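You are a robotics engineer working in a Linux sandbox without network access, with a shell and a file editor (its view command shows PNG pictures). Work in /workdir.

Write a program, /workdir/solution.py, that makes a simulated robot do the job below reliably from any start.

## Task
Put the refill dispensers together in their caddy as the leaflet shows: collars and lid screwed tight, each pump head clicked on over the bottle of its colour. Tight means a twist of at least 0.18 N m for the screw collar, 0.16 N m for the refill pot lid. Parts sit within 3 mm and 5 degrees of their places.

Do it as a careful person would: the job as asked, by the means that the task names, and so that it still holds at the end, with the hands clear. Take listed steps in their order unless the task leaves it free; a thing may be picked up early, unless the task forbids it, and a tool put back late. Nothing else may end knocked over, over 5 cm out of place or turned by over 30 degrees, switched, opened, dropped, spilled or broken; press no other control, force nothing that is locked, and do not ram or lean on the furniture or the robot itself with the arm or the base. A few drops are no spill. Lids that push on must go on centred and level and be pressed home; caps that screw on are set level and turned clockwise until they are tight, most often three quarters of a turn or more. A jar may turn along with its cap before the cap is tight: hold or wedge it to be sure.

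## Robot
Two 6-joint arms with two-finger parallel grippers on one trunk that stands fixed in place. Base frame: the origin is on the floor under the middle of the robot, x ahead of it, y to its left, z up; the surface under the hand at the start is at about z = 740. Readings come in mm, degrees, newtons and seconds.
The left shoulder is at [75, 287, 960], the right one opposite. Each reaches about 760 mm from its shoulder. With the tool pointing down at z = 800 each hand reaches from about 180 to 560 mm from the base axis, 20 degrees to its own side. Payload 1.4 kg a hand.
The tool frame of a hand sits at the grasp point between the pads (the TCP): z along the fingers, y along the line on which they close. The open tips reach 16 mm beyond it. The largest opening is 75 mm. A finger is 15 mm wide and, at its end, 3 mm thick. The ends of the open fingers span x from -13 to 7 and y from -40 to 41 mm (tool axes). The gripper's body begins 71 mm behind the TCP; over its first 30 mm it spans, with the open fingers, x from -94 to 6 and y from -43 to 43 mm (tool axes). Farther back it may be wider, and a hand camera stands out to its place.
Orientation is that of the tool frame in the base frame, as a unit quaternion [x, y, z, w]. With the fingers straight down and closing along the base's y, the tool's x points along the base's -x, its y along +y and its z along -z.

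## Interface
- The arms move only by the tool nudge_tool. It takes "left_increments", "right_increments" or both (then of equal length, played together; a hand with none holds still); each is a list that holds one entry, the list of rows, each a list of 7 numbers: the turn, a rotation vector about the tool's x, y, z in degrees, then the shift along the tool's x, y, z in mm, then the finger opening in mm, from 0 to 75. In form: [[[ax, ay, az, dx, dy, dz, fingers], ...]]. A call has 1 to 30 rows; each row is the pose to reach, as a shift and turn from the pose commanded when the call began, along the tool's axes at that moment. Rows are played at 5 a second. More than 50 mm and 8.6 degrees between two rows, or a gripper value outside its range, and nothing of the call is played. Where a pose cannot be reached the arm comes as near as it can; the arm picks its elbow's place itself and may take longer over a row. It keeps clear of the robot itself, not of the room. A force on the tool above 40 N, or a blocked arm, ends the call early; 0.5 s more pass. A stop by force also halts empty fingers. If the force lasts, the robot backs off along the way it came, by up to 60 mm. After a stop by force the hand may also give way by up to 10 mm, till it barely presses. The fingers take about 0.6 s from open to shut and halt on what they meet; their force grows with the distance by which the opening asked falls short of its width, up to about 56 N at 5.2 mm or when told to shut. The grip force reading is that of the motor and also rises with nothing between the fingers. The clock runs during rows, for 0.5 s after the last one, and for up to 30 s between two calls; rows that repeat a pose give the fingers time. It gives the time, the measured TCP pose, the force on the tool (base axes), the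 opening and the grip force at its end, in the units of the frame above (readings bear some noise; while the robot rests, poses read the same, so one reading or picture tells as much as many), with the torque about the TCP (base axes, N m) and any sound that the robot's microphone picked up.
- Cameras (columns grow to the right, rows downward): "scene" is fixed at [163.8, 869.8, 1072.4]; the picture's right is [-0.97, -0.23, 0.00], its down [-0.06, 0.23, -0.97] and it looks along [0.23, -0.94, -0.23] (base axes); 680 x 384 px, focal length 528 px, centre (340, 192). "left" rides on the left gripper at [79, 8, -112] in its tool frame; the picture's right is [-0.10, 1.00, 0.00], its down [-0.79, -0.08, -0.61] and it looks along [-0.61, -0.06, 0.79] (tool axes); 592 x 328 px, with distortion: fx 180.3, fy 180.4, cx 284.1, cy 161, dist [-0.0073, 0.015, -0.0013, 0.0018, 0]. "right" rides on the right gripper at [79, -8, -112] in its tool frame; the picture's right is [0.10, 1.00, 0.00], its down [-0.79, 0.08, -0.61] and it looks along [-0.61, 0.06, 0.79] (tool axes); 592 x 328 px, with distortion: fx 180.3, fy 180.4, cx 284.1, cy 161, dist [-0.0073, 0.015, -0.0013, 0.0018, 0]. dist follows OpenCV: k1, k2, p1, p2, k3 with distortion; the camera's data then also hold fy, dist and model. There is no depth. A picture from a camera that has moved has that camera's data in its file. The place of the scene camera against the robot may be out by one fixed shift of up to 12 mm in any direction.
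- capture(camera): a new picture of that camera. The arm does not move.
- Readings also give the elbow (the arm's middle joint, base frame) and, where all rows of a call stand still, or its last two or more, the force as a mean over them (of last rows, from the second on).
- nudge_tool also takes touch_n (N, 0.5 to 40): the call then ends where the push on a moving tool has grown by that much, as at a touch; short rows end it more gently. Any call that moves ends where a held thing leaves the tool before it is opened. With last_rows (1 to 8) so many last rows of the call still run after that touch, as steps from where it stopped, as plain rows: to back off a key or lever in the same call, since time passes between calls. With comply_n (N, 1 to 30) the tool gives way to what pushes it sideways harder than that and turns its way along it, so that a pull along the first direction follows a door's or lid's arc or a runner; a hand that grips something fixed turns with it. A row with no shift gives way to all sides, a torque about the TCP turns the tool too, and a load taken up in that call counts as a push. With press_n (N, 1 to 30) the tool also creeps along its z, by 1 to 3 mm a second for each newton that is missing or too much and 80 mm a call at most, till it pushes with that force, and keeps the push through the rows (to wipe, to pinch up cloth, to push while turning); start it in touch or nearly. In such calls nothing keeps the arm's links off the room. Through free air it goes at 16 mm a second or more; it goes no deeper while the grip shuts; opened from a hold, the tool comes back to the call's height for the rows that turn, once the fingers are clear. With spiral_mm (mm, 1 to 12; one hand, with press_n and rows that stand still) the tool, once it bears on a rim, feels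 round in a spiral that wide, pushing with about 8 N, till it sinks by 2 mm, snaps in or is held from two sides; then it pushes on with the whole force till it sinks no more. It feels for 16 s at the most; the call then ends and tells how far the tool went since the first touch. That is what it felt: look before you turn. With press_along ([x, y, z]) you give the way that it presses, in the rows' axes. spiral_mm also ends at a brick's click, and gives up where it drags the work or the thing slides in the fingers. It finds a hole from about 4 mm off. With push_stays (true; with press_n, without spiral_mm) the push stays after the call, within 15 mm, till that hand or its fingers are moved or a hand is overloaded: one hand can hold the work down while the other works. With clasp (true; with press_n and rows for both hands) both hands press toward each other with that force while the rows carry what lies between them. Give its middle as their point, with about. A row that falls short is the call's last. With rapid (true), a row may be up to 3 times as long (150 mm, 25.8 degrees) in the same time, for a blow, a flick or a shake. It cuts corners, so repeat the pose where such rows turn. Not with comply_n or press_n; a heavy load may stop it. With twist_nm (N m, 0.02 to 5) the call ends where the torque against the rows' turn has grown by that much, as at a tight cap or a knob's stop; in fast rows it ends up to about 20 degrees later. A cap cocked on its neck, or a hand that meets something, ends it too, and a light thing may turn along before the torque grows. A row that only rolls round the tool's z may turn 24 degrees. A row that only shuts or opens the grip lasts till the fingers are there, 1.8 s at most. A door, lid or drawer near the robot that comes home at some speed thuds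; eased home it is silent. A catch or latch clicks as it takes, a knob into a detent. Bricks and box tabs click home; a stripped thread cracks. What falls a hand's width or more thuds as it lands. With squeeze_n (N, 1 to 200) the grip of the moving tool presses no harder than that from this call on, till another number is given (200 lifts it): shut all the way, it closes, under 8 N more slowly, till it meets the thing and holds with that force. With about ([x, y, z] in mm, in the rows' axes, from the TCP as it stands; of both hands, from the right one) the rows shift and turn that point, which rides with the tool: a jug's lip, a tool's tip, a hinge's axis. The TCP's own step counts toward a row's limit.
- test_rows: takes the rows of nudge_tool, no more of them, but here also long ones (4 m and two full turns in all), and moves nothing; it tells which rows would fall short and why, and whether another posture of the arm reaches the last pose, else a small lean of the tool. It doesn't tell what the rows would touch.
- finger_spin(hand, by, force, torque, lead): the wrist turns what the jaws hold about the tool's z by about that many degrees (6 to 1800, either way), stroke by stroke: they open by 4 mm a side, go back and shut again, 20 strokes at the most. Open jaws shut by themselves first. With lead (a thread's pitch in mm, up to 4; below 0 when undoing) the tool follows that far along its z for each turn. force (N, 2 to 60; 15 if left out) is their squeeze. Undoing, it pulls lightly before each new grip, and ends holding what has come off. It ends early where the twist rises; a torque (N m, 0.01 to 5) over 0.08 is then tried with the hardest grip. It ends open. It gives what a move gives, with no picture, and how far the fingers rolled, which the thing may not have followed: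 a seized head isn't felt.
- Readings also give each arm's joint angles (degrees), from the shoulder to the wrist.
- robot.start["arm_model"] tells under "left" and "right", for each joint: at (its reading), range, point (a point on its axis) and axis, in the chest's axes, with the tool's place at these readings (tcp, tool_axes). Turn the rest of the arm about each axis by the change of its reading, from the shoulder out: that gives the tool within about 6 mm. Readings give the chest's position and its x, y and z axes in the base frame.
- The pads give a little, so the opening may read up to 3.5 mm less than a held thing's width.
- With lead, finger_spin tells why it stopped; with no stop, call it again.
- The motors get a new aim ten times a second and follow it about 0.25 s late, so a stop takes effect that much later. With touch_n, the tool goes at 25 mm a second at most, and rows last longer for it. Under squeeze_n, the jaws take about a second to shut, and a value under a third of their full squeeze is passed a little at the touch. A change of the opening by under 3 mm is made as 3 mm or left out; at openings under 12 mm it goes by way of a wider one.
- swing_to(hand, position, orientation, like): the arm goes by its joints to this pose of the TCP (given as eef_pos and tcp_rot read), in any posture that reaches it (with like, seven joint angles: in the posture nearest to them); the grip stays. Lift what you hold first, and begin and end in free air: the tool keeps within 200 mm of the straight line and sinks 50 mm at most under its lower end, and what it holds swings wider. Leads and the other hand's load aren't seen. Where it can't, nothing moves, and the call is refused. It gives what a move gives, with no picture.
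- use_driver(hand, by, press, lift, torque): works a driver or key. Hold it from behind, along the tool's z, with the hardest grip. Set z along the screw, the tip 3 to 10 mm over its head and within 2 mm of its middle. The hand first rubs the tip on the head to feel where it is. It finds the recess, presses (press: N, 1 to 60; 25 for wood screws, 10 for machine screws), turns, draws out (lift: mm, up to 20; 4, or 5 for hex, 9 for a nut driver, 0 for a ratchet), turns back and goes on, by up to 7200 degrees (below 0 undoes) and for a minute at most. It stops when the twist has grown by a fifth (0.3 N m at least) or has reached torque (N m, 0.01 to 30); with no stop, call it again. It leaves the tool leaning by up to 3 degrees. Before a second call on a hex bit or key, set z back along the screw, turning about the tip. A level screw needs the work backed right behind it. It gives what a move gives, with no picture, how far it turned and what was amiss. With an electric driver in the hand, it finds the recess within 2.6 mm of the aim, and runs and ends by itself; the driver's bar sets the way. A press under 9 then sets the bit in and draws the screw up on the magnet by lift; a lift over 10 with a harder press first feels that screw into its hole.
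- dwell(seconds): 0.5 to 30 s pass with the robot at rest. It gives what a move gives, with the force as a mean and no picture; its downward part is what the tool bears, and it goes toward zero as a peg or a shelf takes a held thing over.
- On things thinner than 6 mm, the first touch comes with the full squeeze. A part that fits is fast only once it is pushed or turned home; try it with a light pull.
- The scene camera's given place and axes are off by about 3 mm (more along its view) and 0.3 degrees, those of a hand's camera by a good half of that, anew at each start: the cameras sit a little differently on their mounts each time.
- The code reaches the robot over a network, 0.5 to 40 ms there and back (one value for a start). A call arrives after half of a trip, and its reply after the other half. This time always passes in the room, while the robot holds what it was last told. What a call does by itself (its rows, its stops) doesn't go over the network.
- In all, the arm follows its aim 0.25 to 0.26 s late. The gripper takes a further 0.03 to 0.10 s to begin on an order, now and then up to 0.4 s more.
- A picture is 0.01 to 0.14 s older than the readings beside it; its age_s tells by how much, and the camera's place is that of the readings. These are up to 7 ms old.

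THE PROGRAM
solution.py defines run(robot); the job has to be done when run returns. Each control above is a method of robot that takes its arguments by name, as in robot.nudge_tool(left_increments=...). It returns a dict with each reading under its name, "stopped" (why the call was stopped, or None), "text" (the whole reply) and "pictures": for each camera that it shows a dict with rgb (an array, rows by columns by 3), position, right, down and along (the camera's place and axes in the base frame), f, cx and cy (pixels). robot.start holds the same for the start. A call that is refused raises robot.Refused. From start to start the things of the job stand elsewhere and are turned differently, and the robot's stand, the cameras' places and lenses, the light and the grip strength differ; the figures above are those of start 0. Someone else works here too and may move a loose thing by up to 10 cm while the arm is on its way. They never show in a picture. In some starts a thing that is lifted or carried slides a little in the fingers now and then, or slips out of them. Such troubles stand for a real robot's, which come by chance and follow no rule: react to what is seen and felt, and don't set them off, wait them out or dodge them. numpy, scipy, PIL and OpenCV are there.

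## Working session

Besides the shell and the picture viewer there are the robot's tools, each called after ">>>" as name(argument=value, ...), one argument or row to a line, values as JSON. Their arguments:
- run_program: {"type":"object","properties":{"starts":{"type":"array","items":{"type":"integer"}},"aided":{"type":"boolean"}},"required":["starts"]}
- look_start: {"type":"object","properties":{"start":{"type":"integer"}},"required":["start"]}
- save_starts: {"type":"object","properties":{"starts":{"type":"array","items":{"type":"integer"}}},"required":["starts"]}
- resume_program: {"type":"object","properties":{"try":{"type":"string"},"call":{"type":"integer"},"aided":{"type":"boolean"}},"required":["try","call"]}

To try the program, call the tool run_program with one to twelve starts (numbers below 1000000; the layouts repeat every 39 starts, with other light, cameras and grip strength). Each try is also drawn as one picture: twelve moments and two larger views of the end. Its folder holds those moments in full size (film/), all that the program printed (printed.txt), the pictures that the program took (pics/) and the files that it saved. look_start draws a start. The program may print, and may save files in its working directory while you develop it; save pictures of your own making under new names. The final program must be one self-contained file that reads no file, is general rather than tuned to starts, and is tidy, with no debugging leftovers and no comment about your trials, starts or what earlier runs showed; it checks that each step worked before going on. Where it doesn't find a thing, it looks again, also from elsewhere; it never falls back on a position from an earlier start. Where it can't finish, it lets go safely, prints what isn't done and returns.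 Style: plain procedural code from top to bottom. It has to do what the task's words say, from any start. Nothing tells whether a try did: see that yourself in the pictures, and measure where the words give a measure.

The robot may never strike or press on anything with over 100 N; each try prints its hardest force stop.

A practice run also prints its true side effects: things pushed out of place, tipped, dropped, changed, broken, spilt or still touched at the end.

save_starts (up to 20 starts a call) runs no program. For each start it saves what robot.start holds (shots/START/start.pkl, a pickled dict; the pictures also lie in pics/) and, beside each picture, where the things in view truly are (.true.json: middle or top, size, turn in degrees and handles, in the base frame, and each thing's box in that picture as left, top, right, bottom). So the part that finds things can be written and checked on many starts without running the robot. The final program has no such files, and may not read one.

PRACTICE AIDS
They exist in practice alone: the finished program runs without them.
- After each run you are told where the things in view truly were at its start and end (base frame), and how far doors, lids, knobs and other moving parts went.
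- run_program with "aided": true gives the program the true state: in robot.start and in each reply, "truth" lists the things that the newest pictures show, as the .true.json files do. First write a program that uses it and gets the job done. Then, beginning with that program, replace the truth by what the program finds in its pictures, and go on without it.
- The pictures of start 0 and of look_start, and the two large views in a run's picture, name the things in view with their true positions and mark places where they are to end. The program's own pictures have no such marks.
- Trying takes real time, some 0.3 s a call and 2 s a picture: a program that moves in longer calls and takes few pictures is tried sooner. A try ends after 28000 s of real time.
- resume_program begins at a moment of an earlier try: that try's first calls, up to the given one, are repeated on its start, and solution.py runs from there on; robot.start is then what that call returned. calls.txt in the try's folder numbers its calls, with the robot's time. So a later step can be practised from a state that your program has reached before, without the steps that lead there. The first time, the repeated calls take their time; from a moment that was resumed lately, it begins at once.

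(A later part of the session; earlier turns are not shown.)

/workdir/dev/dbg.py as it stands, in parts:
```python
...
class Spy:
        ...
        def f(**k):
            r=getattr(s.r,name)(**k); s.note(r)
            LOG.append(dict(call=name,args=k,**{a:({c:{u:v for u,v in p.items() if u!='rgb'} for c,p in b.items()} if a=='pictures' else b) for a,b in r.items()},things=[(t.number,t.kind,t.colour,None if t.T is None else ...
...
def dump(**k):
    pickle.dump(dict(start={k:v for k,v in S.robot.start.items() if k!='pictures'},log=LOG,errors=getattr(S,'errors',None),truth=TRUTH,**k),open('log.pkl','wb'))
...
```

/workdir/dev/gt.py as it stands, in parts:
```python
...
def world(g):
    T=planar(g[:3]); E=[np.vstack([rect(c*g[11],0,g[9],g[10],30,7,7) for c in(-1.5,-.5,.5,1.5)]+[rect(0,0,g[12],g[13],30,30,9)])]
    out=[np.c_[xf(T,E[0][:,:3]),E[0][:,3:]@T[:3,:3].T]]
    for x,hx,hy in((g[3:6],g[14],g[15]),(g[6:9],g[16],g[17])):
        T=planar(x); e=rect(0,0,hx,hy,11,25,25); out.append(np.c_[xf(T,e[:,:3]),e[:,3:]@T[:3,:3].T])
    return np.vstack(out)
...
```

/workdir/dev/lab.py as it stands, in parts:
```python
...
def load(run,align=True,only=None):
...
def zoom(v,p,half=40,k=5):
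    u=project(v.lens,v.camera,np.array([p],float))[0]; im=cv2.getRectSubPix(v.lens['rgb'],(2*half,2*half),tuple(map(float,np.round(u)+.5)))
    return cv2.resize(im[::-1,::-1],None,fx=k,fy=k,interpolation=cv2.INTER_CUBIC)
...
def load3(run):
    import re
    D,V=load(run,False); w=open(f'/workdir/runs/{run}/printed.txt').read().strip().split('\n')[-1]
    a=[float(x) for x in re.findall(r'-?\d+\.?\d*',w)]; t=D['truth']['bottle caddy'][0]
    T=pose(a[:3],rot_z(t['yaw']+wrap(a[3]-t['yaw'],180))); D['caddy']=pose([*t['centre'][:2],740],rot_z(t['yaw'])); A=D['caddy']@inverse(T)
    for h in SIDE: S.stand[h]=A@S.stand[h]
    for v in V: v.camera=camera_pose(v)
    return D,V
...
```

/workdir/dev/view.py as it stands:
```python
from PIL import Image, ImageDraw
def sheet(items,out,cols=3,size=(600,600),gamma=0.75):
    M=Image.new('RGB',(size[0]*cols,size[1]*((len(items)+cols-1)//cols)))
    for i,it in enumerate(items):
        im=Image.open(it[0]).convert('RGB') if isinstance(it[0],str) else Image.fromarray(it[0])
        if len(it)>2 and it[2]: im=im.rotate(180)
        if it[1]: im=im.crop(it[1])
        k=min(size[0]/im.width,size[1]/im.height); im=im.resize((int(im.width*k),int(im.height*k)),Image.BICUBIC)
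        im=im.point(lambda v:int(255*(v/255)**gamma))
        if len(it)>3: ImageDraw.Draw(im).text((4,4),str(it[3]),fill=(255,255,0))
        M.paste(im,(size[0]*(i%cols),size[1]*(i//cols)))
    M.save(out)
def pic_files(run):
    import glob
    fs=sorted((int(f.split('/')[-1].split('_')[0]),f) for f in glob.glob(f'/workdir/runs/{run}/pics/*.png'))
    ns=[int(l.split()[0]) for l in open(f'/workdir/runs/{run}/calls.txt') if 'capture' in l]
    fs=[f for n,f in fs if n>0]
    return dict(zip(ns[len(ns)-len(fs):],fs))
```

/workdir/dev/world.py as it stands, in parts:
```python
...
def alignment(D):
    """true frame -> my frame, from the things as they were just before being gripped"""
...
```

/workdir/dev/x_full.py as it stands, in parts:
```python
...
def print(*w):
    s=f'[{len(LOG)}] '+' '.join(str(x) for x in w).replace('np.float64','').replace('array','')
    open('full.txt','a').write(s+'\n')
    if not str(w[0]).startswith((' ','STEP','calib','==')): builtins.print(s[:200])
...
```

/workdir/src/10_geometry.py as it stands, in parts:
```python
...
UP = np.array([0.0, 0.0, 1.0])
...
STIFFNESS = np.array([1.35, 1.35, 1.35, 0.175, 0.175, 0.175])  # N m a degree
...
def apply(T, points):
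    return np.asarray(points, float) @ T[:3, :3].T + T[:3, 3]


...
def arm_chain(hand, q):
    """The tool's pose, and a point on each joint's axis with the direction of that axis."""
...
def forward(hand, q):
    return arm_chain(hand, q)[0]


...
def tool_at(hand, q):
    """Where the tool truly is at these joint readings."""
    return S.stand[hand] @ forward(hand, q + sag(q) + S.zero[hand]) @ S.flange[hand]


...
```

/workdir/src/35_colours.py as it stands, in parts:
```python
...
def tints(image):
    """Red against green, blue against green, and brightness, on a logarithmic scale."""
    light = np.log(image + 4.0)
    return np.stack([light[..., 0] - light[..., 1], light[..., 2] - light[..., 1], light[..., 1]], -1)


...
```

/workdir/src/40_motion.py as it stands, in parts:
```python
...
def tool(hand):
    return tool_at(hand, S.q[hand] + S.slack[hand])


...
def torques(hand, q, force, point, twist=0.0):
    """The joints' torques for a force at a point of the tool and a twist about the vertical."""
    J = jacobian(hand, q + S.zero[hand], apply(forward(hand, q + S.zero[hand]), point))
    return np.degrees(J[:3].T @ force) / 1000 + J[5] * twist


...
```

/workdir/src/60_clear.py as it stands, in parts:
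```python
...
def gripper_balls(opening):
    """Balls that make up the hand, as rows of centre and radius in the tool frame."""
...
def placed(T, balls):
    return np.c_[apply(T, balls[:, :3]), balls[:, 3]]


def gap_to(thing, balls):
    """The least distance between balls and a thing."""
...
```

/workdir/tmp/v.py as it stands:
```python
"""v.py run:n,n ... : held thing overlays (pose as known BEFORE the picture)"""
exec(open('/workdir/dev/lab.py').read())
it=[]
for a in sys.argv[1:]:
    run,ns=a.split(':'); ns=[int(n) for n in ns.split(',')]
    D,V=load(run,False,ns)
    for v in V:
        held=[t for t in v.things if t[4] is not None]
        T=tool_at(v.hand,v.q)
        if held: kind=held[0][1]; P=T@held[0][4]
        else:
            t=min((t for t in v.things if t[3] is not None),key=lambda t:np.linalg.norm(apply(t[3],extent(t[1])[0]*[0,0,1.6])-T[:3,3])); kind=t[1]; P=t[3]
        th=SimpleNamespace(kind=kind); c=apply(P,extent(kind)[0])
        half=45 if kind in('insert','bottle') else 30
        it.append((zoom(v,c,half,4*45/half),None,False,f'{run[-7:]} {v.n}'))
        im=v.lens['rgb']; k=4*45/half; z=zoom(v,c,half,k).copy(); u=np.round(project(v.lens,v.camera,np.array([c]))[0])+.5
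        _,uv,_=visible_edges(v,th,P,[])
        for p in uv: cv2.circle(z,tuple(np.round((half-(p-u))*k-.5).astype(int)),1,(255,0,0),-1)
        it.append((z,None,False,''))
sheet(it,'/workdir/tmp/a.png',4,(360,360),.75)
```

>>> run_program(
  starts=[1],
)

```text
start 1: the program ran to its end; ended at 21 s after 274 calls; force stops 0; side effects: none; picture: runs/024_start1/film.png
truly, at the start (base frame, mm): bottle caddy middle [431.0, 27.0, 755.0], turned -43.0 degrees; cleanser dispenser middle [597.0, 172.0, 787.0], turned -46.0 degrees; pump insert middle [522.0, -178.0, 812.0], turned -91.0 degrees; toner dispenser middle [503.0, 345.0, 795.0], turned -12.0 degrees; pump insert middle [521.0, -248.0, 812.0], turned -91.0 degrees; lotion dispenser middle [627.0, 336.0, 787.0], turned 25.0 degrees; pump insert middle [521.0, -318.0, 812.0], turned -91.0 degrees; refill pot middle [511.0, 270.0, 776.0], turned 66.0 degrees; screw collar middle [470.0, -167.0, 756.0], turned -64.0 degrees; pump head middle [444.0, -244.0, 757.0], turned -36.0 degrees; screw collar middle [620.0, -348.0, 748.0], turned 56.0 degrees; pump head middle [380.0, -299.0, 757.0], turned -101.0 degrees; screw collar middle [608.0, -213.0, 748.0], turned -77.0 degrees; pump head middle [409.0, -153.0, 757.0], turned -100.0 degrees; refill pot lid middle [431.0, 300.0, 756.0], turned -47.0 degrees; bottle board middle [465.0, 300.0, 745.0], turned -90.0 degrees
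truly, at the end (base frame, mm): bottle caddy middle [431.0, 27.0, 755.0], turned -43.0 degrees; cleanser dispenser middle [597.0, 172.0, 787.0], turned -46.0 degrees; pump insert middle [522.0, -178.0, 812.0], turned -91.0 degrees; toner dispenser middle [503.0, 345.0, 795.0], turned -12.0 degrees; pump insert middle [521.0, -248.0, 812.0], turned -91.0 degrees; lotion dispenser middle [627.0, 336.0, 787.0], turned 25.0 degrees; pump insert middle [521.0, -318.0, 812.0], turned -91.0 degrees; refill pot middle [511.0, 270.0, 776.0], turned 66.0 degrees; screw collar middle [470.0, -167.0, 756.0], turned -64.0 degrees; pump head middle [444.0, -244.0, 757.0], turned -36.0 degrees; screw collar middle [620.0, -348.0, 748.0], turned 56.0 degrees; pump head middle [380.0, -299.0, 757.0], turned -101.0 degrees; screw collar middle [608.0, -213.0, 748.0], turned -77.0 degrees; pump head middle [409.0, -153.0, 757.0], turned -100.0 degrees; refill pot lid middle [431.0, 300.0, 756.0], turned -47.0 degrees; bottle board middle [465.0, 300.0, 745.0], turned -90.0 degrees
the arm would meet the robot's body; short by 10.0 mm and 0.0 degrees; no clear posture reaches the last pose from here)"]
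[ 51.    13.46 109.84  43.39 123.76  66.94]
a [312.  -88.3 950.7] [39.91 22.73 83.9  73.57 89.8   0.12] 9.9 ["right joints allow a turn about the tool's z of: [120.0, -120.0]"]
[40.   22.75 84.   73.25 90.    0.  ]
up [ 312.5  -88.7 1013.5] [39.82 23.27 68.67 87.57 89.8   0.02] 10.8 ['right hand out of reach, approached as far as the arm can: row 2 (row 2: joint 4 at its end (1 is at the shoulder); short by 28.0 mm and 0.0 degrees)', "right joints allow a turn about the tool's z of: [120.0, -120.0]"]
down [312.3 -87.9 981.2] [39.92 23.01 76.59 80.68 89.78  0.12] 11.7 ["right joints allow a turn about the tool's z of: [120.0, -120.0]"]
swing [312.  -88.5 980.5] [39.9  23.08 76.7  80.73 89.81  0.07] 12.4 []
[39.92 23.01 76.59 80.68 89.78  0.12]
back [312.2 -88.3 948.7] [39.94 22.9  84.14 73.25 89.89  0.09] 13.8 ["right joints allow a turn about the tool's z of: [120.0, -120.0]"]
[40.   22.75 84.   73.25 90.    0.  ]
up [ 312.8  -88.9 1012.4] [39.8  23.43 68.73 87.52 89.88  0.01] 14.7 ['right hand out of reach, approached as far as the arm can: row 2 (row 2: joint 4 at its end (1 is at the shoulder); short by 28.0 mm and 0.0 degrees)', "right joints allow a turn about the tool's z of: [120.0, -120.0]"]
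swing [ 310.8  -86.6 1012.4] [39.64 23.44 68.72 87.59 89.71  4.55] 15.4 []
[39.8  23.43 68.73 87.52 89.88  5.01]
back [312.7 -87.9 950. ] [39.96 23.01 83.69 73.59 89.9   0.03] 16.9 ["right joints allow a turn about the tool's z of: [120.0, -120.0]"]
[40.   22.75 84.   73.25 90.    0.  ]
up [ 313.2  -88.8 1014.2] [39.79 23.32 68.43 87.65 89.91 -0.05] 17.9 ['right hand out of reach, approached as far as the arm can: row 2 (row 2: joint 4 at its end (1 is at the shoulder); short by 28.0 mm and 0.0 degrees)', "right joints allow a turn about the tool's z of: [120.0, -120.0]"]
swing [ 309.2  -82.1 1014.1] [39.78 23.3  68.47 87.49 89.82  9.79] 18.6 []
[39.79 23.32 68.43 87.65 89.91  9.95]
back [311.8 -88.7 950.3] [39.94 22.71 84.03 73.51 89.9   0.09] 20.2 ["right joints allow a turn about the tool's z of: [120.0, -120.0]"]
[40.   22.75 84.   73.25 90.    0.  ]
up [ 312.1  -88.3 1014.1] [39.96 23.18 68.66 87.58 89.89  0.09] 21.1 ['right hand out of reach, approached as far as the arm can: row 2 (row 2: joint 4 at its end (1 is at the shoulder); short by 28.0 mm and 0.0 degrees)', "right joints allow a turn about the tool's z of: [120.0, -120.0]"]
```

```bash
cd /workdir; export OMP_NUM_THREADS=1 OPENBLAS_NUM_THREADS=1; cat > tmp/t.py <<'E'
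exec(open('/workdir/dev/lab.py').read())
import re,collections
P=pickle.load(open('runs/024_start1/probe.pkl','rb'))
for qs,t in P[:8]: print(len(qs),[x[:420] for x in t.split('\n') if not x.startswith(('time','left_','right_','chest'))])
c=collections.Counter(re.sub(r'-?\d+\.?\d*','N',x)[:60] for qs,t in P for x in re.findall(r'row \d+: ([^;]*)',t)); print(c)
E
python3 tmp/t.py
```

```text
30 ['every row is in reach']
30 ["right hand would fall short: row 22, 23, 24, 25, 26, 27, 28, 29, 30 (row 22: the arm would meet the robot's body; short by 6.0 mm and 0.0 degrees; no clear posture reaches the last pose from here)"]
30 ['every row is in reach']
30 ['every row is in reach']
30 ["right hand would fall short: row 19, 20, 21, 22, 23, 24, 25, 26, 27, 28, 29, 30 (row 19: the arm would meet the robot's body; short by 10.0 mm and 0.0 degrees; no clear posture reaches the last pose from here)"]
30 ['every row is in reach']
26 ['every row is in reach']
30 ['every row is in reach']
Counter({"the arm would meet the robot's body": 117})
```

```bash
cd /workdir; export OMP_NUM_THREADS=1 OPENBLAS_NUM_THREADS=1; cat > tmp/t.py <<'E'
exec(open('/workdir/dev/lab.py').read())
import re,collections
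P=pickle.load(open('runs/024_start1/probe.pkl','rb')); h='right'
free=[];hit=[];first=[]
for qs,t in P:
    m=re.search(r'\(row (\d+):',t); k=int(m.group(1))-1 if m else len(qs)
    free+=qs[:k]
    if m: (hit if k>0 else first).append(qs[k])
print(len(free),len(hit),len(first))
def feats(q):
    T,pts,ax=arm_chain(h,q); return dict(tcp=T[:3,3],elbow=pts[2],j4=pts[3],j5=pts[4],cam=apply(T,[87,0,-123]),body=apply(T,[-44,0,-100]))
for q in sorted(hit,key=lambda q:feats(q)['j4'][2])[::2]: f=feats(q); print(q.round(),*[f'{k}{v.round()}' for k,v in f.items() if k!='elbow'])
E
python3 tmp/t.py | cut -c1-200
```

```text
6217 117 0
[ 58.  45.  99.  23.  39. -73.] tcp[200. 125. 776.] j4[269.  40. 984.] j5[278.  55. 912.] cam[312.  24. 782.] body[239.  90. 872.]
[ 46.   7. 165. -44. 106.  12.] tcp[ 300. -102.  810.] j4[ 162. -194.  989.] j5[ 203. -151.  944.] cam[ 165. -170.  812.] body[ 251. -127.  905.]
[ 37.   2. 166. -21.  75. -22.] tcp[ 230. -140.  772.] j4[ 170. -218.  996.] j5[ 202. -194.  933.] cam[ 165. -267.  822.] body[ 220. -160.  879.]
[  40.   26.  128.   36.   39. -103.] tcp[200. -49. 794.] j4[ 287. -109. 1005.] j5[ 277. -117.  932.] cam[ 312. -149.  802.] body[238. -83. 891.]
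[ 58.  34. 112.  16.  52. -62.] tcp[210.  83. 786.] j4[ 245.    1. 1009.] j5[257.  21. 939.] cam[298. -34. 819.] body[230.  56. 890.]
[ 54.  27. 123.  28. 127.  88.] tcp[300. -81. 778.] j4[ 244.  -46. 1011.] j5[245. -44. 937.] cam[181.  -1. 823.] body[279. -67. 884.]
[  31.   16.  140.   31.   53. -102.] tcp[ 220. -128.  781.] j4[ 271. -174. 1013.] j5[ 263. -179.  940.] cam[ 313. -238.  825.] body[ 237. -148.  887.]
[ 10.   4. 155.  25.  44. -97.] tcp[ 210. -183.  793.] j4[ 239. -267. 1014.] j5[ 233. -268.  941.] cam[ 249. -326.  817.] body[ 221. -222.  895.]
[70. 59. 64. 53. 92. 25.] tcp[210. 138. 772.] j4[ 229.  154. 1015.] j5[231. 159. 942.] cam[140.  71. 887.] body[235. 163. 876.]
[ 45.  22. 130.  21. 102.  58.] tcp[270. -91. 772.] j4[ 264.  -99. 1017.] j5[271. -92. 944.] cam[159. -63. 869.] body[287. -96. 880.]
[ 55.  21. 131.  12.  74. -44.] tcp[230. -30. 779.] j4[ 222.  -70. 1020.] j5[234. -53. 949.] cam[ 254. -156.  859.] body[230. -28. 888.]
[ 58.  16. 138.  22. 101.  69.] tcp[190. -80. 776.] j4[ 196.  -86. 1022.] j5[199. -81. 948.] cam[ 82. -57. 879.] body[212. -84. 883.]
[ 37.   8. 147.  21.  83. -66.] tcp[ 240. -189.  779.] j4[ 232. -172. 1024.] j5[ 236. -170.  950.] cam[ 263. -290.  888.] body[ 233. -161.  884.]
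[ 51.  16. 137.  27.  95.  82.] tcp[200. -84. 781.] j4[ 224. -100. 1024.] j5[225. -99. 950.] cam[117. -33. 895.] body[ 230. -102.  884.]
[ 62.  38.  99.  21. 103.  30.] tcp[280.  85. 787.] j4[ 243.   48. 1026.] j5[256.  71. 957.] cam[167.  20. 864.] body[279.  85. 897.]
[ 68.  52.  75.  56.  93. -58.] tcp[260.  83. 789.] j4[ 229.  128. 1027.] j5[228. 126. 953.] cam[307.  19. 918.] body[230. 123. 887.]
[ 63.  24. 122.  -3. 118.  32.] tcp[300.  51. 820.] j4[ 201.  -20. 1029.] j5[221.  19. 970.] cam[162.  -4. 847.] body[264.  36. 922.]
[ 24.   4. 149.  29.  52. -94.] tcp[ 210. -160.  799.] j4[ 244. -218. 1031.] j5[ 241. -219.  958.] cam[ 276. -288.  843.] body[ 222. -183.  905.]
[ 52.   7. 145.   0.  81. -16.] tcp[230. -64. 799.] j4[ 196. -127. 1032.] j5[ 217. -101.  966.] cam[ 184. -190.  866.] body[227. -72. 907.]
[ 64.  10. 140. -23. 102.   9.] tcp[260.  50. 857.] j4[ 164.  -84. 1036.] j5[189. -31. 991.] cam[161. -64. 860.] body[224.   9. 952.]
[ 27.   1. 151.  15. 112.  59.] tcp[ 270. -223.  795.] j4[ 230. -212. 1036.] j5[ 244. -205.  964.] cam[ 161. -149.  869.] body[ 267. -221.  904.]
[  9. -26. 169.   8.  57. -44.] tcp[ 230. -207.  820.] j4[ 157. -284. 1037.] j5[ 192. -278.  972.] cam[ 161. -337.  851.] body[ 213. -238.  924.]
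[ 19.  -7. 156.  25. 103.  69.] tcp[ 220. -242.  795.] j4[ 215. -246. 1041.] j5[ 222. -244.  967.] cam[ 147. -154.  894.] body[ 232. -256.  903.]
[ 61.  18. 128.   6.  76. -25.] tcp[220.  28. 810.] j4[ 202.  -49. 1041.] j5[219. -19. 976.] cam[ 217. -109.  871.] body[220.  15. 919.]
[ 55.   4. 146. -12. 128.  34.] tcp[320. -77. 855.] j4[ 182. -127. 1042.] j5[210. -87. 987.] cam[170. -90. 855.] body[264. -82. 949.]
[ 49. -24. 166. -11.  71. -16.] tcp[200. -78. 856.] j4[ 133. -217. 1044.] j5[ 170. -175.  995.] cam[ 156. -221.  866.] body[ 185. -126.  953.]
[ 24.  -2. 151.  29.  90.   6.] tcp[ 200. -233.  804.] j4[ 231. -223. 1046.] j5[ 234. -222.  972.] cam[ 112. -262.  922.] body[ 237. -221.  905.]
[ 40.  -8. 155.  26.  98.  49.] tcp[ 180. -185.  802.] j4[ 188. -193. 1046.] j5[ 194. -188.  973.] cam[  74. -168.  908.] body[ 206. -189.  908.]
[ 37.   6. 141.  40.  84.  42.] tcp[ 170. -160.  820.] j4[ 247. -162. 1051.] j5[ 240. -167.  978.] cam[ 104. -153.  956.] body[ 229. -166.  912.]
[ 61.  18. 123.  20.  72. -42.] tcp[210.  16. 817.] j4[ 207.  -36. 1056.] j5[219. -15. 986.] cam[ 246. -111.  890.] body[211.  13. 926.]
[ 73.  26. 111.   8. 102.  16.] tcp[210. 128. 843.] j4[ 158.   32. 1062.] j5[ 171.   74. 1002.] cam[125.  11. 888.] body[195. 106. 949.]
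[ 66. -10. 152.  11. 114.  39.] tcp[200. -91. 835.] j4[ 130. -143. 1063.] j5[ 144. -113.  996.] cam[  67. -143.  885.] body[180. -99. 942.]
[ 73.  13. 128.  36. 124.  86.] tcp[200. -42. 827.] j4[ 144.  -31. 1063.] j5[144. -28. 989.] cam[ 63.  -8. 880.] body[181. -38. 934.]
[  12.   -6.  148.   47.   41. -103.] tcp[ 200. -170.  852.] j4[ 247. -261. 1065.] j5[ 234. -263.  992.] cam[ 252. -311.  864.] body[ 217. -216.  950.]
[ 39.   6. 136.  41.  80.  74.] tcp[ 190. -108.  836.] j4[ 251. -148. 1066.] j5[ 249. -150.  992.] cam[138. -70. 973.] body[ 239. -143.  927.]
[ 60.  16. 122.  36.  83. -53.] tcp[220. -51. 826.] j4[ 209.  -40. 1071.] j5[213. -34. 997.] cam[ 261. -147.  935.] body[209. -25. 931.]
[ 39.   1. 140.  43.  85.  48.] tcp[ 170. -152.  837.] j4[ 235. -158. 1072.] j5[ 231. -162.  998.] cam[  98. -141.  969.] body[ 224. -160.  932.]
[ 52.  18. 118.  44.  77.  88.] tcp[190.  -6. 850.] j4[ 254.  -52. 1077.] j5[ 254.  -53. 1003.] cam[143.  28. 989.] body[242. -44. 938.]
[ 48. -34. 162.  16. 109.  24.] tcp[ 230. -168.  864.] j4[ 128. -224. 1078.] j5[ 158. -191. 1018.] cam[  90. -212.  900.] body[ 199. -178.  968.]
[ 64.  25. 107.  30.  65. -52.] tcp[200.  78. 843.] j4[ 213.   19. 1080.] j5[ 223.   40. 1009.] cam[270. -39. 907.] body[206.  68. 952.]
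[ 61.   7. 131.  51. 113. 112.] tcp[ 200. -105.  839.] j4[ 186.  -73. 1082.] j5[ 181.  -83. 1009.] cam[114.  -6. 915.] body[ 199. -103.  949.]
[ 36.   1. 136.  47.  83.  53.] tcp[ 180. -146.  852.] j4[ 249. -162. 1084.] j5[ 244. -165. 1010.] cam[ 114. -126.  986.] body[ 235. -163.  945.]
[ 69.  30.  98.  52.  90. -39.] tcp[210.  14. 846.] j4[ 196.   57. 1086.] j5[ 196.   56. 1012.] cam[237. -68. 969.] body[196.  56. 946.]
[ 84.  29.  98.  53. 129.  90.] tcp[170.  72. 858.] j4[ 100.   79. 1089.] j5[ 100.   79. 1015.] cam[ 26.  86. 899.] body[141.  75. 964.]
[ 60. -12. 145.  39. 107.  63.] tcp[ 170. -129.  852.] j4[ 152. -138. 1097.] j5[ 158. -129. 1023.] cam[  48. -121.  940.] body[ 179. -130.  961.]
[ 80.  31.  93.  55. 120.  88.] tcp[170.  84. 857.] j4[ 126.   89. 1098.] j5[ 126.   90. 1024.] cam[ 35. 103. 921.] body[159.  86. 966.]
[ 61. -23. 151.  58. 127. 100.] tcp[ 180. -216.  867.] j4[ 131. -171. 1100.] j5[ 127. -177. 1026.] cam[  65. -131.  912.] body[ 160. -201.  973.]
[ 73.  39.  80.  61.  78. -90.] tcp[190. 108. 854.] j4[ 183.  110. 1100.] j5[ 183.  110. 1026.] cam[297.  76. 956.] body[169. 114. 961.]
[ 59.  11. 120.  52.  91. -20.] tcp[ 200. -100.  868.] j4[ 212.  -47. 1106.] j5[ 210.  -50. 1032.] cam[ 184. -180.  995.] body[210. -53. 966.]
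[ 68.  -2. 133.  42. 106.  66.] tcp[160. -75. 862.] j4[ 149.  -83. 1108.] j5[ 152.  -75. 1034.] cam[ 40. -76. 954.] body[172. -75. 971.]
[ 67.   9. 121.  52. 109.  96.] tcp[180. -44. 864.] j4[ 170.  -36. 1110.] j5[ 169.  -38. 1036.] cam[ 72.  14. 952.] body[188. -48. 973.]
[ 37. -12. 141.  54.  69. -96.] tcp[ 200. -172.  868.] j4[ 215. -185. 1113.] j5[ 213. -187. 1039.] cam[ 284. -266.  951.] body[ 197. -169.  977.]
[ 76.  32.  87.  59. 109.  85.] tcp[170.  93. 868.] j4[ 157.   92. 1113.] j5[ 157.   95. 1039.] cam[ 49. 111. 955.] body[179.  91. 977.]
[  3. -53. 158.  32.  70. -19.] tcp[ 250. -246.  917.] j4[ 120. -296. 1115.] j5[ 171. -293. 1062.] cam[ 122. -323.  936.] body[ 213. -268. 1017.]
[ 45. -20. 144.  42.  93.  10.] tcp[ 190. -168.  880.] j4[ 177. -182. 1123.] j5[ 190. -169. 1052.] cam[  96. -236.  976.] body[ 204. -159.  988.]
[ 53. -36. 147.  36.  86.  -6.] tcp[ 180. -130.  915.] j4[ 130. -208. 1141.] j5[ 154. -176. 1079.] cam[ 111. -251.  971.] body[ 171. -145. 1023.]
[ -5. -54. 148.  68.  56. -61.] tcp[ 170. -248.  929.] j4[ 114. -305. 1157.] j5[ 137. -307. 1087.] cam[  99. -374.  972.] body[ 157. -271. 1034.]
[ 44. -36. 141.  73.  85. -72.] tcp[ 160. -243.  923.] j4[ 146. -218. 1166.] j5[ 147. -217. 1093.] cam[ 202. -331. 1038.] body[ 145. -212. 1026.]
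[ 26. -48. 140.  51.  87.  -4.] tcp[ 220. -217.  970.] j4[ 125. -269. 1189.] j5[ 165. -250. 1129.] cam[  97. -291. 1016.] body[ 199. -229. 1076.]
```

```bash
cd /workdir; export OMP_NUM_THREADS=1 OPENBLAS_NUM_THREADS=1; cat >> tmp/t.py <<'E'
print('----')
sh=SimpleNamespace(kind='shelf',T=np.eye(4))
def gap(q): return gap_to(sh,placed(forward(h,q),gripper_balls(75)))
gh=np.array([gap(q) for q in hit]); gf=np.array([gap(q) for q in free])
print(np.percentile(gh,[0,10,25,50,75,90,100]),np.percentile(gf,[0,.5,1,2,5,10]))
for q,g in sorted(zip(hit,gh),key=lambda a:-a[1])[:22]:
    f=feats(q); B=placed(forward(h,q),gripper_balls(75)); i=np.argmin([gap_to(sh,b[None]) for b in B]); print(round(g),q.round(),gripper_balls(75)[i].round(),B[i].round(),*[f'{k}{v.round()}' for k,v in f.items() if k in('j4','j5','elbow')])
q=np.array([62.7,10,131,25,123.6,-107]); q2=q+torques(h,q,-UP*21,np.array([0,0,18.]))/STIFFNESS; print(q2,gap(q),gap(q2),feats(q2))
E
sed -i 's/^for q in sorted(hit,key=lambda q:feats.*//' tmp/t.py; sed -i '1a S.zero={"right":np.zeros(6)}' tmp/t.py; python3 tmp/t.py | cut -c1-250
```

```text
6217 117 0
----
[-34.07 -22.55 -15.07  -6.98  -1.12  11.94  79.83] [-37.54 -29.6  -24.67 -15.31  -2.48  10.99]
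80 [ 26. -48. 140.  51.  87.  -4.] [ 7. 40. 16.  0.] [ 202. -180.  953.    0.] elbow[ -98. -375. 1138.] j4[ 125. -269. 1189.] j5[ 165. -250. 1129.]
57 [ 19. -37. 143.  48.  85. -10.] [ 7. 40. 16.  0.] [ 211. -199.  911.    0.] elbow[ -73. -345. 1170.] j4[ 166. -264. 1163.] j5[ 197. -253. 1097.]
52 [ 53. -41. 139.  52.  98.  14.] [ 7. 38. 16.  0.] [ 160. -134.  937.    0.] elbow[ -34. -423. 1158.] j4[ 119. -223. 1184.] j5[ 141. -194. 1120.]
27 [ -5. -54. 148.  68.  56. -61.] [ 7. 38. 16.  0.] [ 139. -226.  912.    0.] elbow[-133. -282. 1115.] j4[ 114. -305. 1157.] j5[ 137. -307. 1087.]
26 [  3. -53. 158.  32.  70. -19.] [  87.    0. -123.   25.] [ 122. -323.  936.   25.] elbow[-132. -311. 1117.] j4[ 120. -296. 1115.] j5[ 171. -293. 1062.]
26 [ 22. -16. 150.  31.  89.  -5.] [  7.  59. -56.   0.] [ 184. -188.  894.    0.] elbow[  12. -319. 1214.] j4[ 213. -238. 1085.] j5[ 230. -231. 1014.]
22 [ 37.   8. 147.  21.  83. -66.] [-94.  40. -62.   0.] [ 182. -116.  853.    0.] elbow[ 106. -266. 1221.] j4[ 232. -172. 1024.] j5[ 236. -170.  950.]
21 [ 44. -36. 141.  73.  85. -72.] [ 7. 38. 16.  0.] [ 129. -265.  906.    0.] elbow[ -37. -392. 1175.] j4[ 146. -218. 1166.] j5[ 147. -217. 1093.]
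20 [ 16. -29. 141.  71.  85.  62.] [ -6. -38.  16.   0.] [ 126. -248.  905.    0.] elbow[ -46. -330. 1190.] j4[ 195. -262. 1156.] j5[ 192. -263. 1083.]
16 [ 51.  13. 136.  33. 105. -82.] [-94.  40. -70.   0.] [ 176. -113.  856.    0.] elbow[ 112. -237. 1217.] j4[ 224. -101. 1036.] j5[ 222. -103.  962.]
15 [ 55.  21. 131.  12.  74. -44.] [  7.  62. -62.   0.] [175. -71. 833.   0.] elbow[ 125. -208. 1207.] j4[ 222.  -70. 1020.] j5[234. -53. 949.]
13 [ 53. -36. 147.  36.  86.  -6.] [ 7. 38. 16.  0.] [ 149. -109.  898.    0.] elbow[ -21. -408. 1174.] j4[ 130. -208. 1141.] j5[ 154. -176. 1079.]
11 [ 24.  -2. 151.  29.  90.   6.] [  7.  62. -70.   0.] [ 171. -178.  873.    0.] elbow[  68. -296. 1224.] j4[ 231. -223. 1046.] j5[ 234. -222.  972.]
9 [ 68.  52.  75.  56.  93. -58.] [-94.  40. -70.   0.] [169. 137. 854.   0.] elbow[ 143.  -89. 1123.] j4[ 229.  128. 1027.] j5[228. 126. 953.]
8 [ 45.  16. 139.  12.  55. -68.] [-85.  40. -56.   0.] [168. -43. 883.   0.] elbow[ 125. -236. 1214.] j4[ 237. -125. 1018.] j5[ 249. -113.  946.]
7 [ 61.  31. 115.  34.  94. -81.] [-94.  40. -70.   0.] [167.  -8. 839.   0.] elbow[ 136. -162. 1185.] j4[ 225.   -1. 1013.] j5[225.  -2. 939.]
6 [  31.   16.  140.   31.   53. -102.] [-94.  40. -62.   0.] [ 166. -126.  888.    0.] elbow[ 140. -252. 1214.] j4[ 271. -174. 1013.] j5[ 263. -179.  940.]
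5 [ 53.  32. 114.  37.  60. -94.] [-94.  40. -62.   0.] [165.  -8. 877.   0.] elbow[ 156. -174. 1185.] j4[ 269.  -25. 1017.] j5[267. -27. 943.]
5 [ 56.  23. 124.  11.  52. -56.] [-63.  40. -38.   0.] [165.  45. 880.   0.] elbow[ 131. -197. 1202.] j4[ 235.  -46. 1029.] j5[250. -23. 961.]
5 [ 58.  45.  99.  23.  39. -73.] [-34.  40. -12.   0.] [165. 102. 810.   0.] elbow[ 168. -124. 1147.] j4[269.  40. 984.] j5[278.  55. 912.]
4 [ 10.   4. 155.  25.  44. -97.] [  7.  62. -62.   0.] [ 164. -246.  831.    0.] elbow[ 100. -293. 1223.] j4[ 239. -267. 1014.] j5[ 233. -268.  941.]
3 [  40.   26.  128.   36.   39. -103.] [-26.  40.  -4.   0.] [163. -70. 817.   0.] elbow[ 163. -213. 1198.] j4[ 287. -109. 1005.] j5[ 277. -117.  932.]
[  62.7    14.8   135.09   32.43  107.64 -106.61] 33.51776253903504 -15.521851990331697 {'tcp': array([ 262.48, -105.21,  813.39]), 'elbow': array([ 100.1 , -222.3 , 1215.24]), 'j4': array([ 180.29,  -66.95, 1033.41]), 'j5': array([178.92, -69.61, 95
```

```bash
cd /workdir; export OMP_NUM_THREADS=1 OPENBLAS_NUM_THREADS=1; cat > tmp/mk.py <<'E'
"""collects the pictures of held things"""
exec(open('/workdir/dev/lab.py').read()); exec(open('/workdir/dev/world.py').read())
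out=[]
for run in sys.argv[2:]:
    D=pickle.load(open(f'/workdir/runs/{run}/log.pkl','rb')); caps=[l for l in D['log'] if l['call']=='capture']
    groups=[]
    for c,d in zip(caps,caps[1:]):
        hc=[t for t in c['things'] if t[4] is not None]; hd=[t for t in d['things'] if t[4] is not None]
        if hd and not hc: groups.append([c['n']])
        if hd: groups[-1].append(d['n'])
    D,V=load(run,False,sum(groups,[])); V={v.n:v for v in V}; A,_=alignment(D)
    for g in groups:
        vs=[V[n] for n in g]; t=[t for t in vs[1].things if t[4] is not None][0]
        for v in vs: v.tool=tool_at(v.hand,v.q); v.image=None
        out.append(dict(run=run,kind=t[1],num=t[0],held=t[4],views=vs,A=A))
pickle.dump(out,open(sys.argv[1],'wb')); print(len(out))
E
python3 tmp/mk.py tmp/held.pkl 023_start{0,1,3,9,10,20}; rm -f tmp/a.png; python3 tmp/v.py 023_start1:548,609 023_start9:524,527 023_start10:552,554 
```

```text
79
```

View /workdir/tmp/a.png

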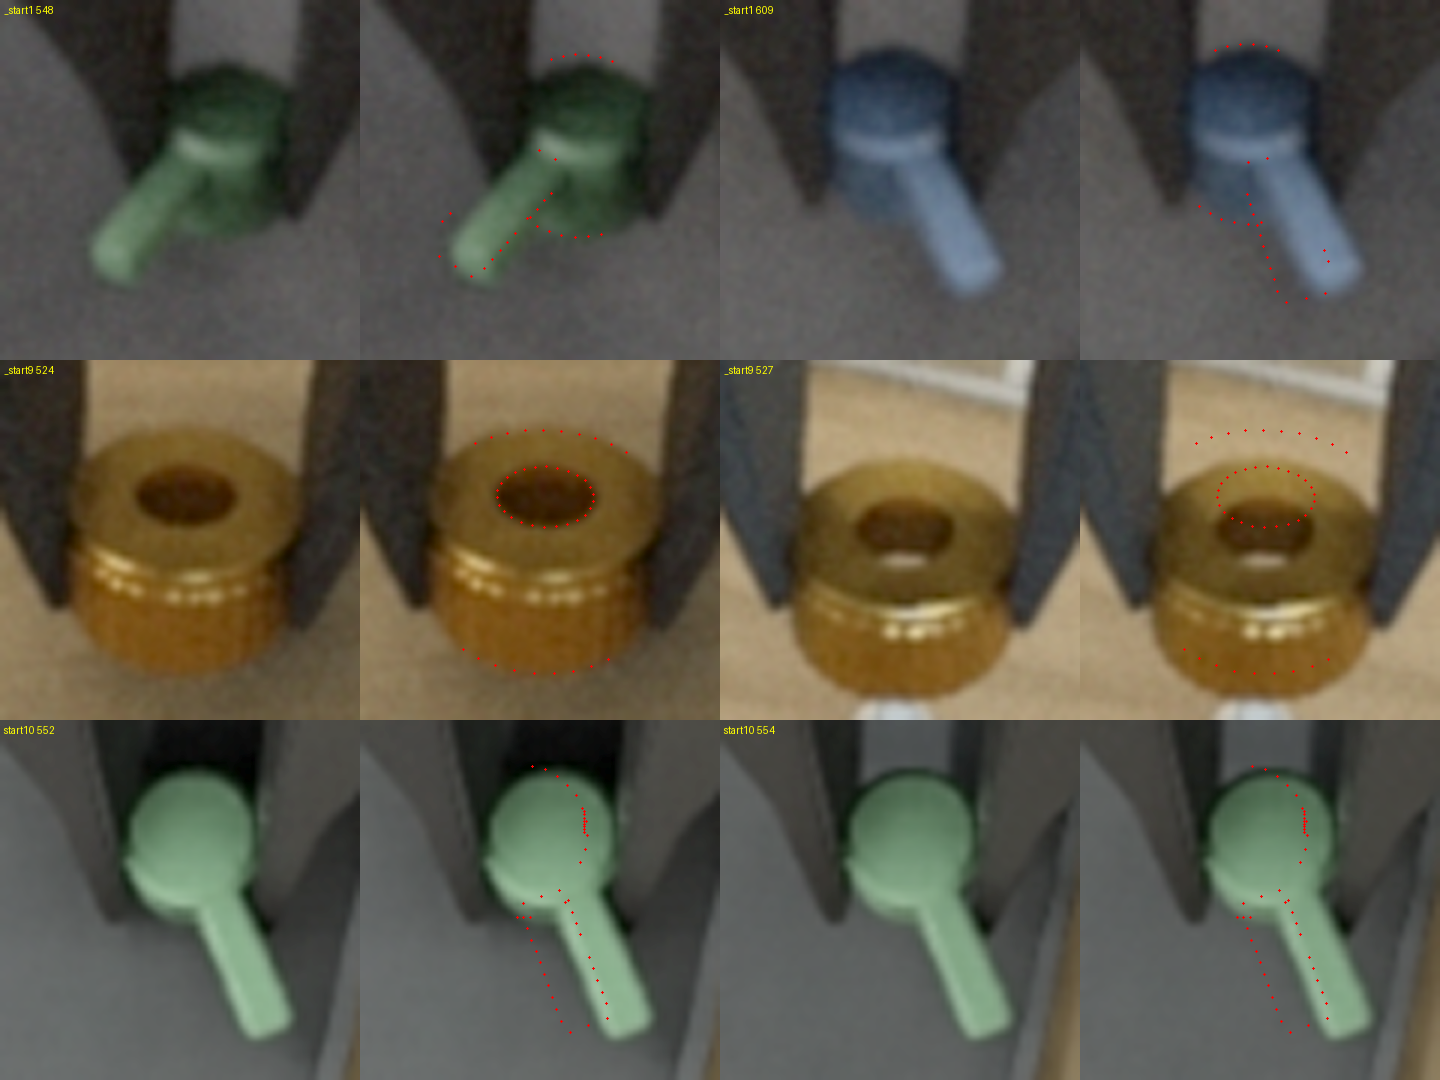

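```bash
cd /workdir; export OMP_NUM_THREADS=1 OPENBLAS_NUM_THREADS=1; rm -f tmp/a.png; cat > tmp/c.py <<'E'
exec(open('/workdir/dev/lab.py').read()); exec(open('/workdir/dev/world.py').read())
G=pickle.load(open('tmp/held.pkl','rb')); it=[]
for g in G:
    if g['kind']!='head': continue
    v=g['views'][1]; v.image=v.lens['rgb'].astype(np.float32); c=apply(v.tool@g['held'],[0,-5,10])
    z=zoom(v,c,27,3.3).astype(np.float32)
    it.append((z.astype(np.uint8),None,False,f"{g['run'][-7:]} {v.n}"))
    t=tints(z); ch=np.dstack([128+160*t[...,0],128-80*(t[...,0]+t[...,1]),128+160*t[...,1]]).clip(0,255).astype(np.uint8)
    it.append((ch,None,False,''))
sheet(it,'/workdir/tmp/a.png',8,(178,178),.8)
E
python3 tmp/c.py
```

```text
(no output)
```

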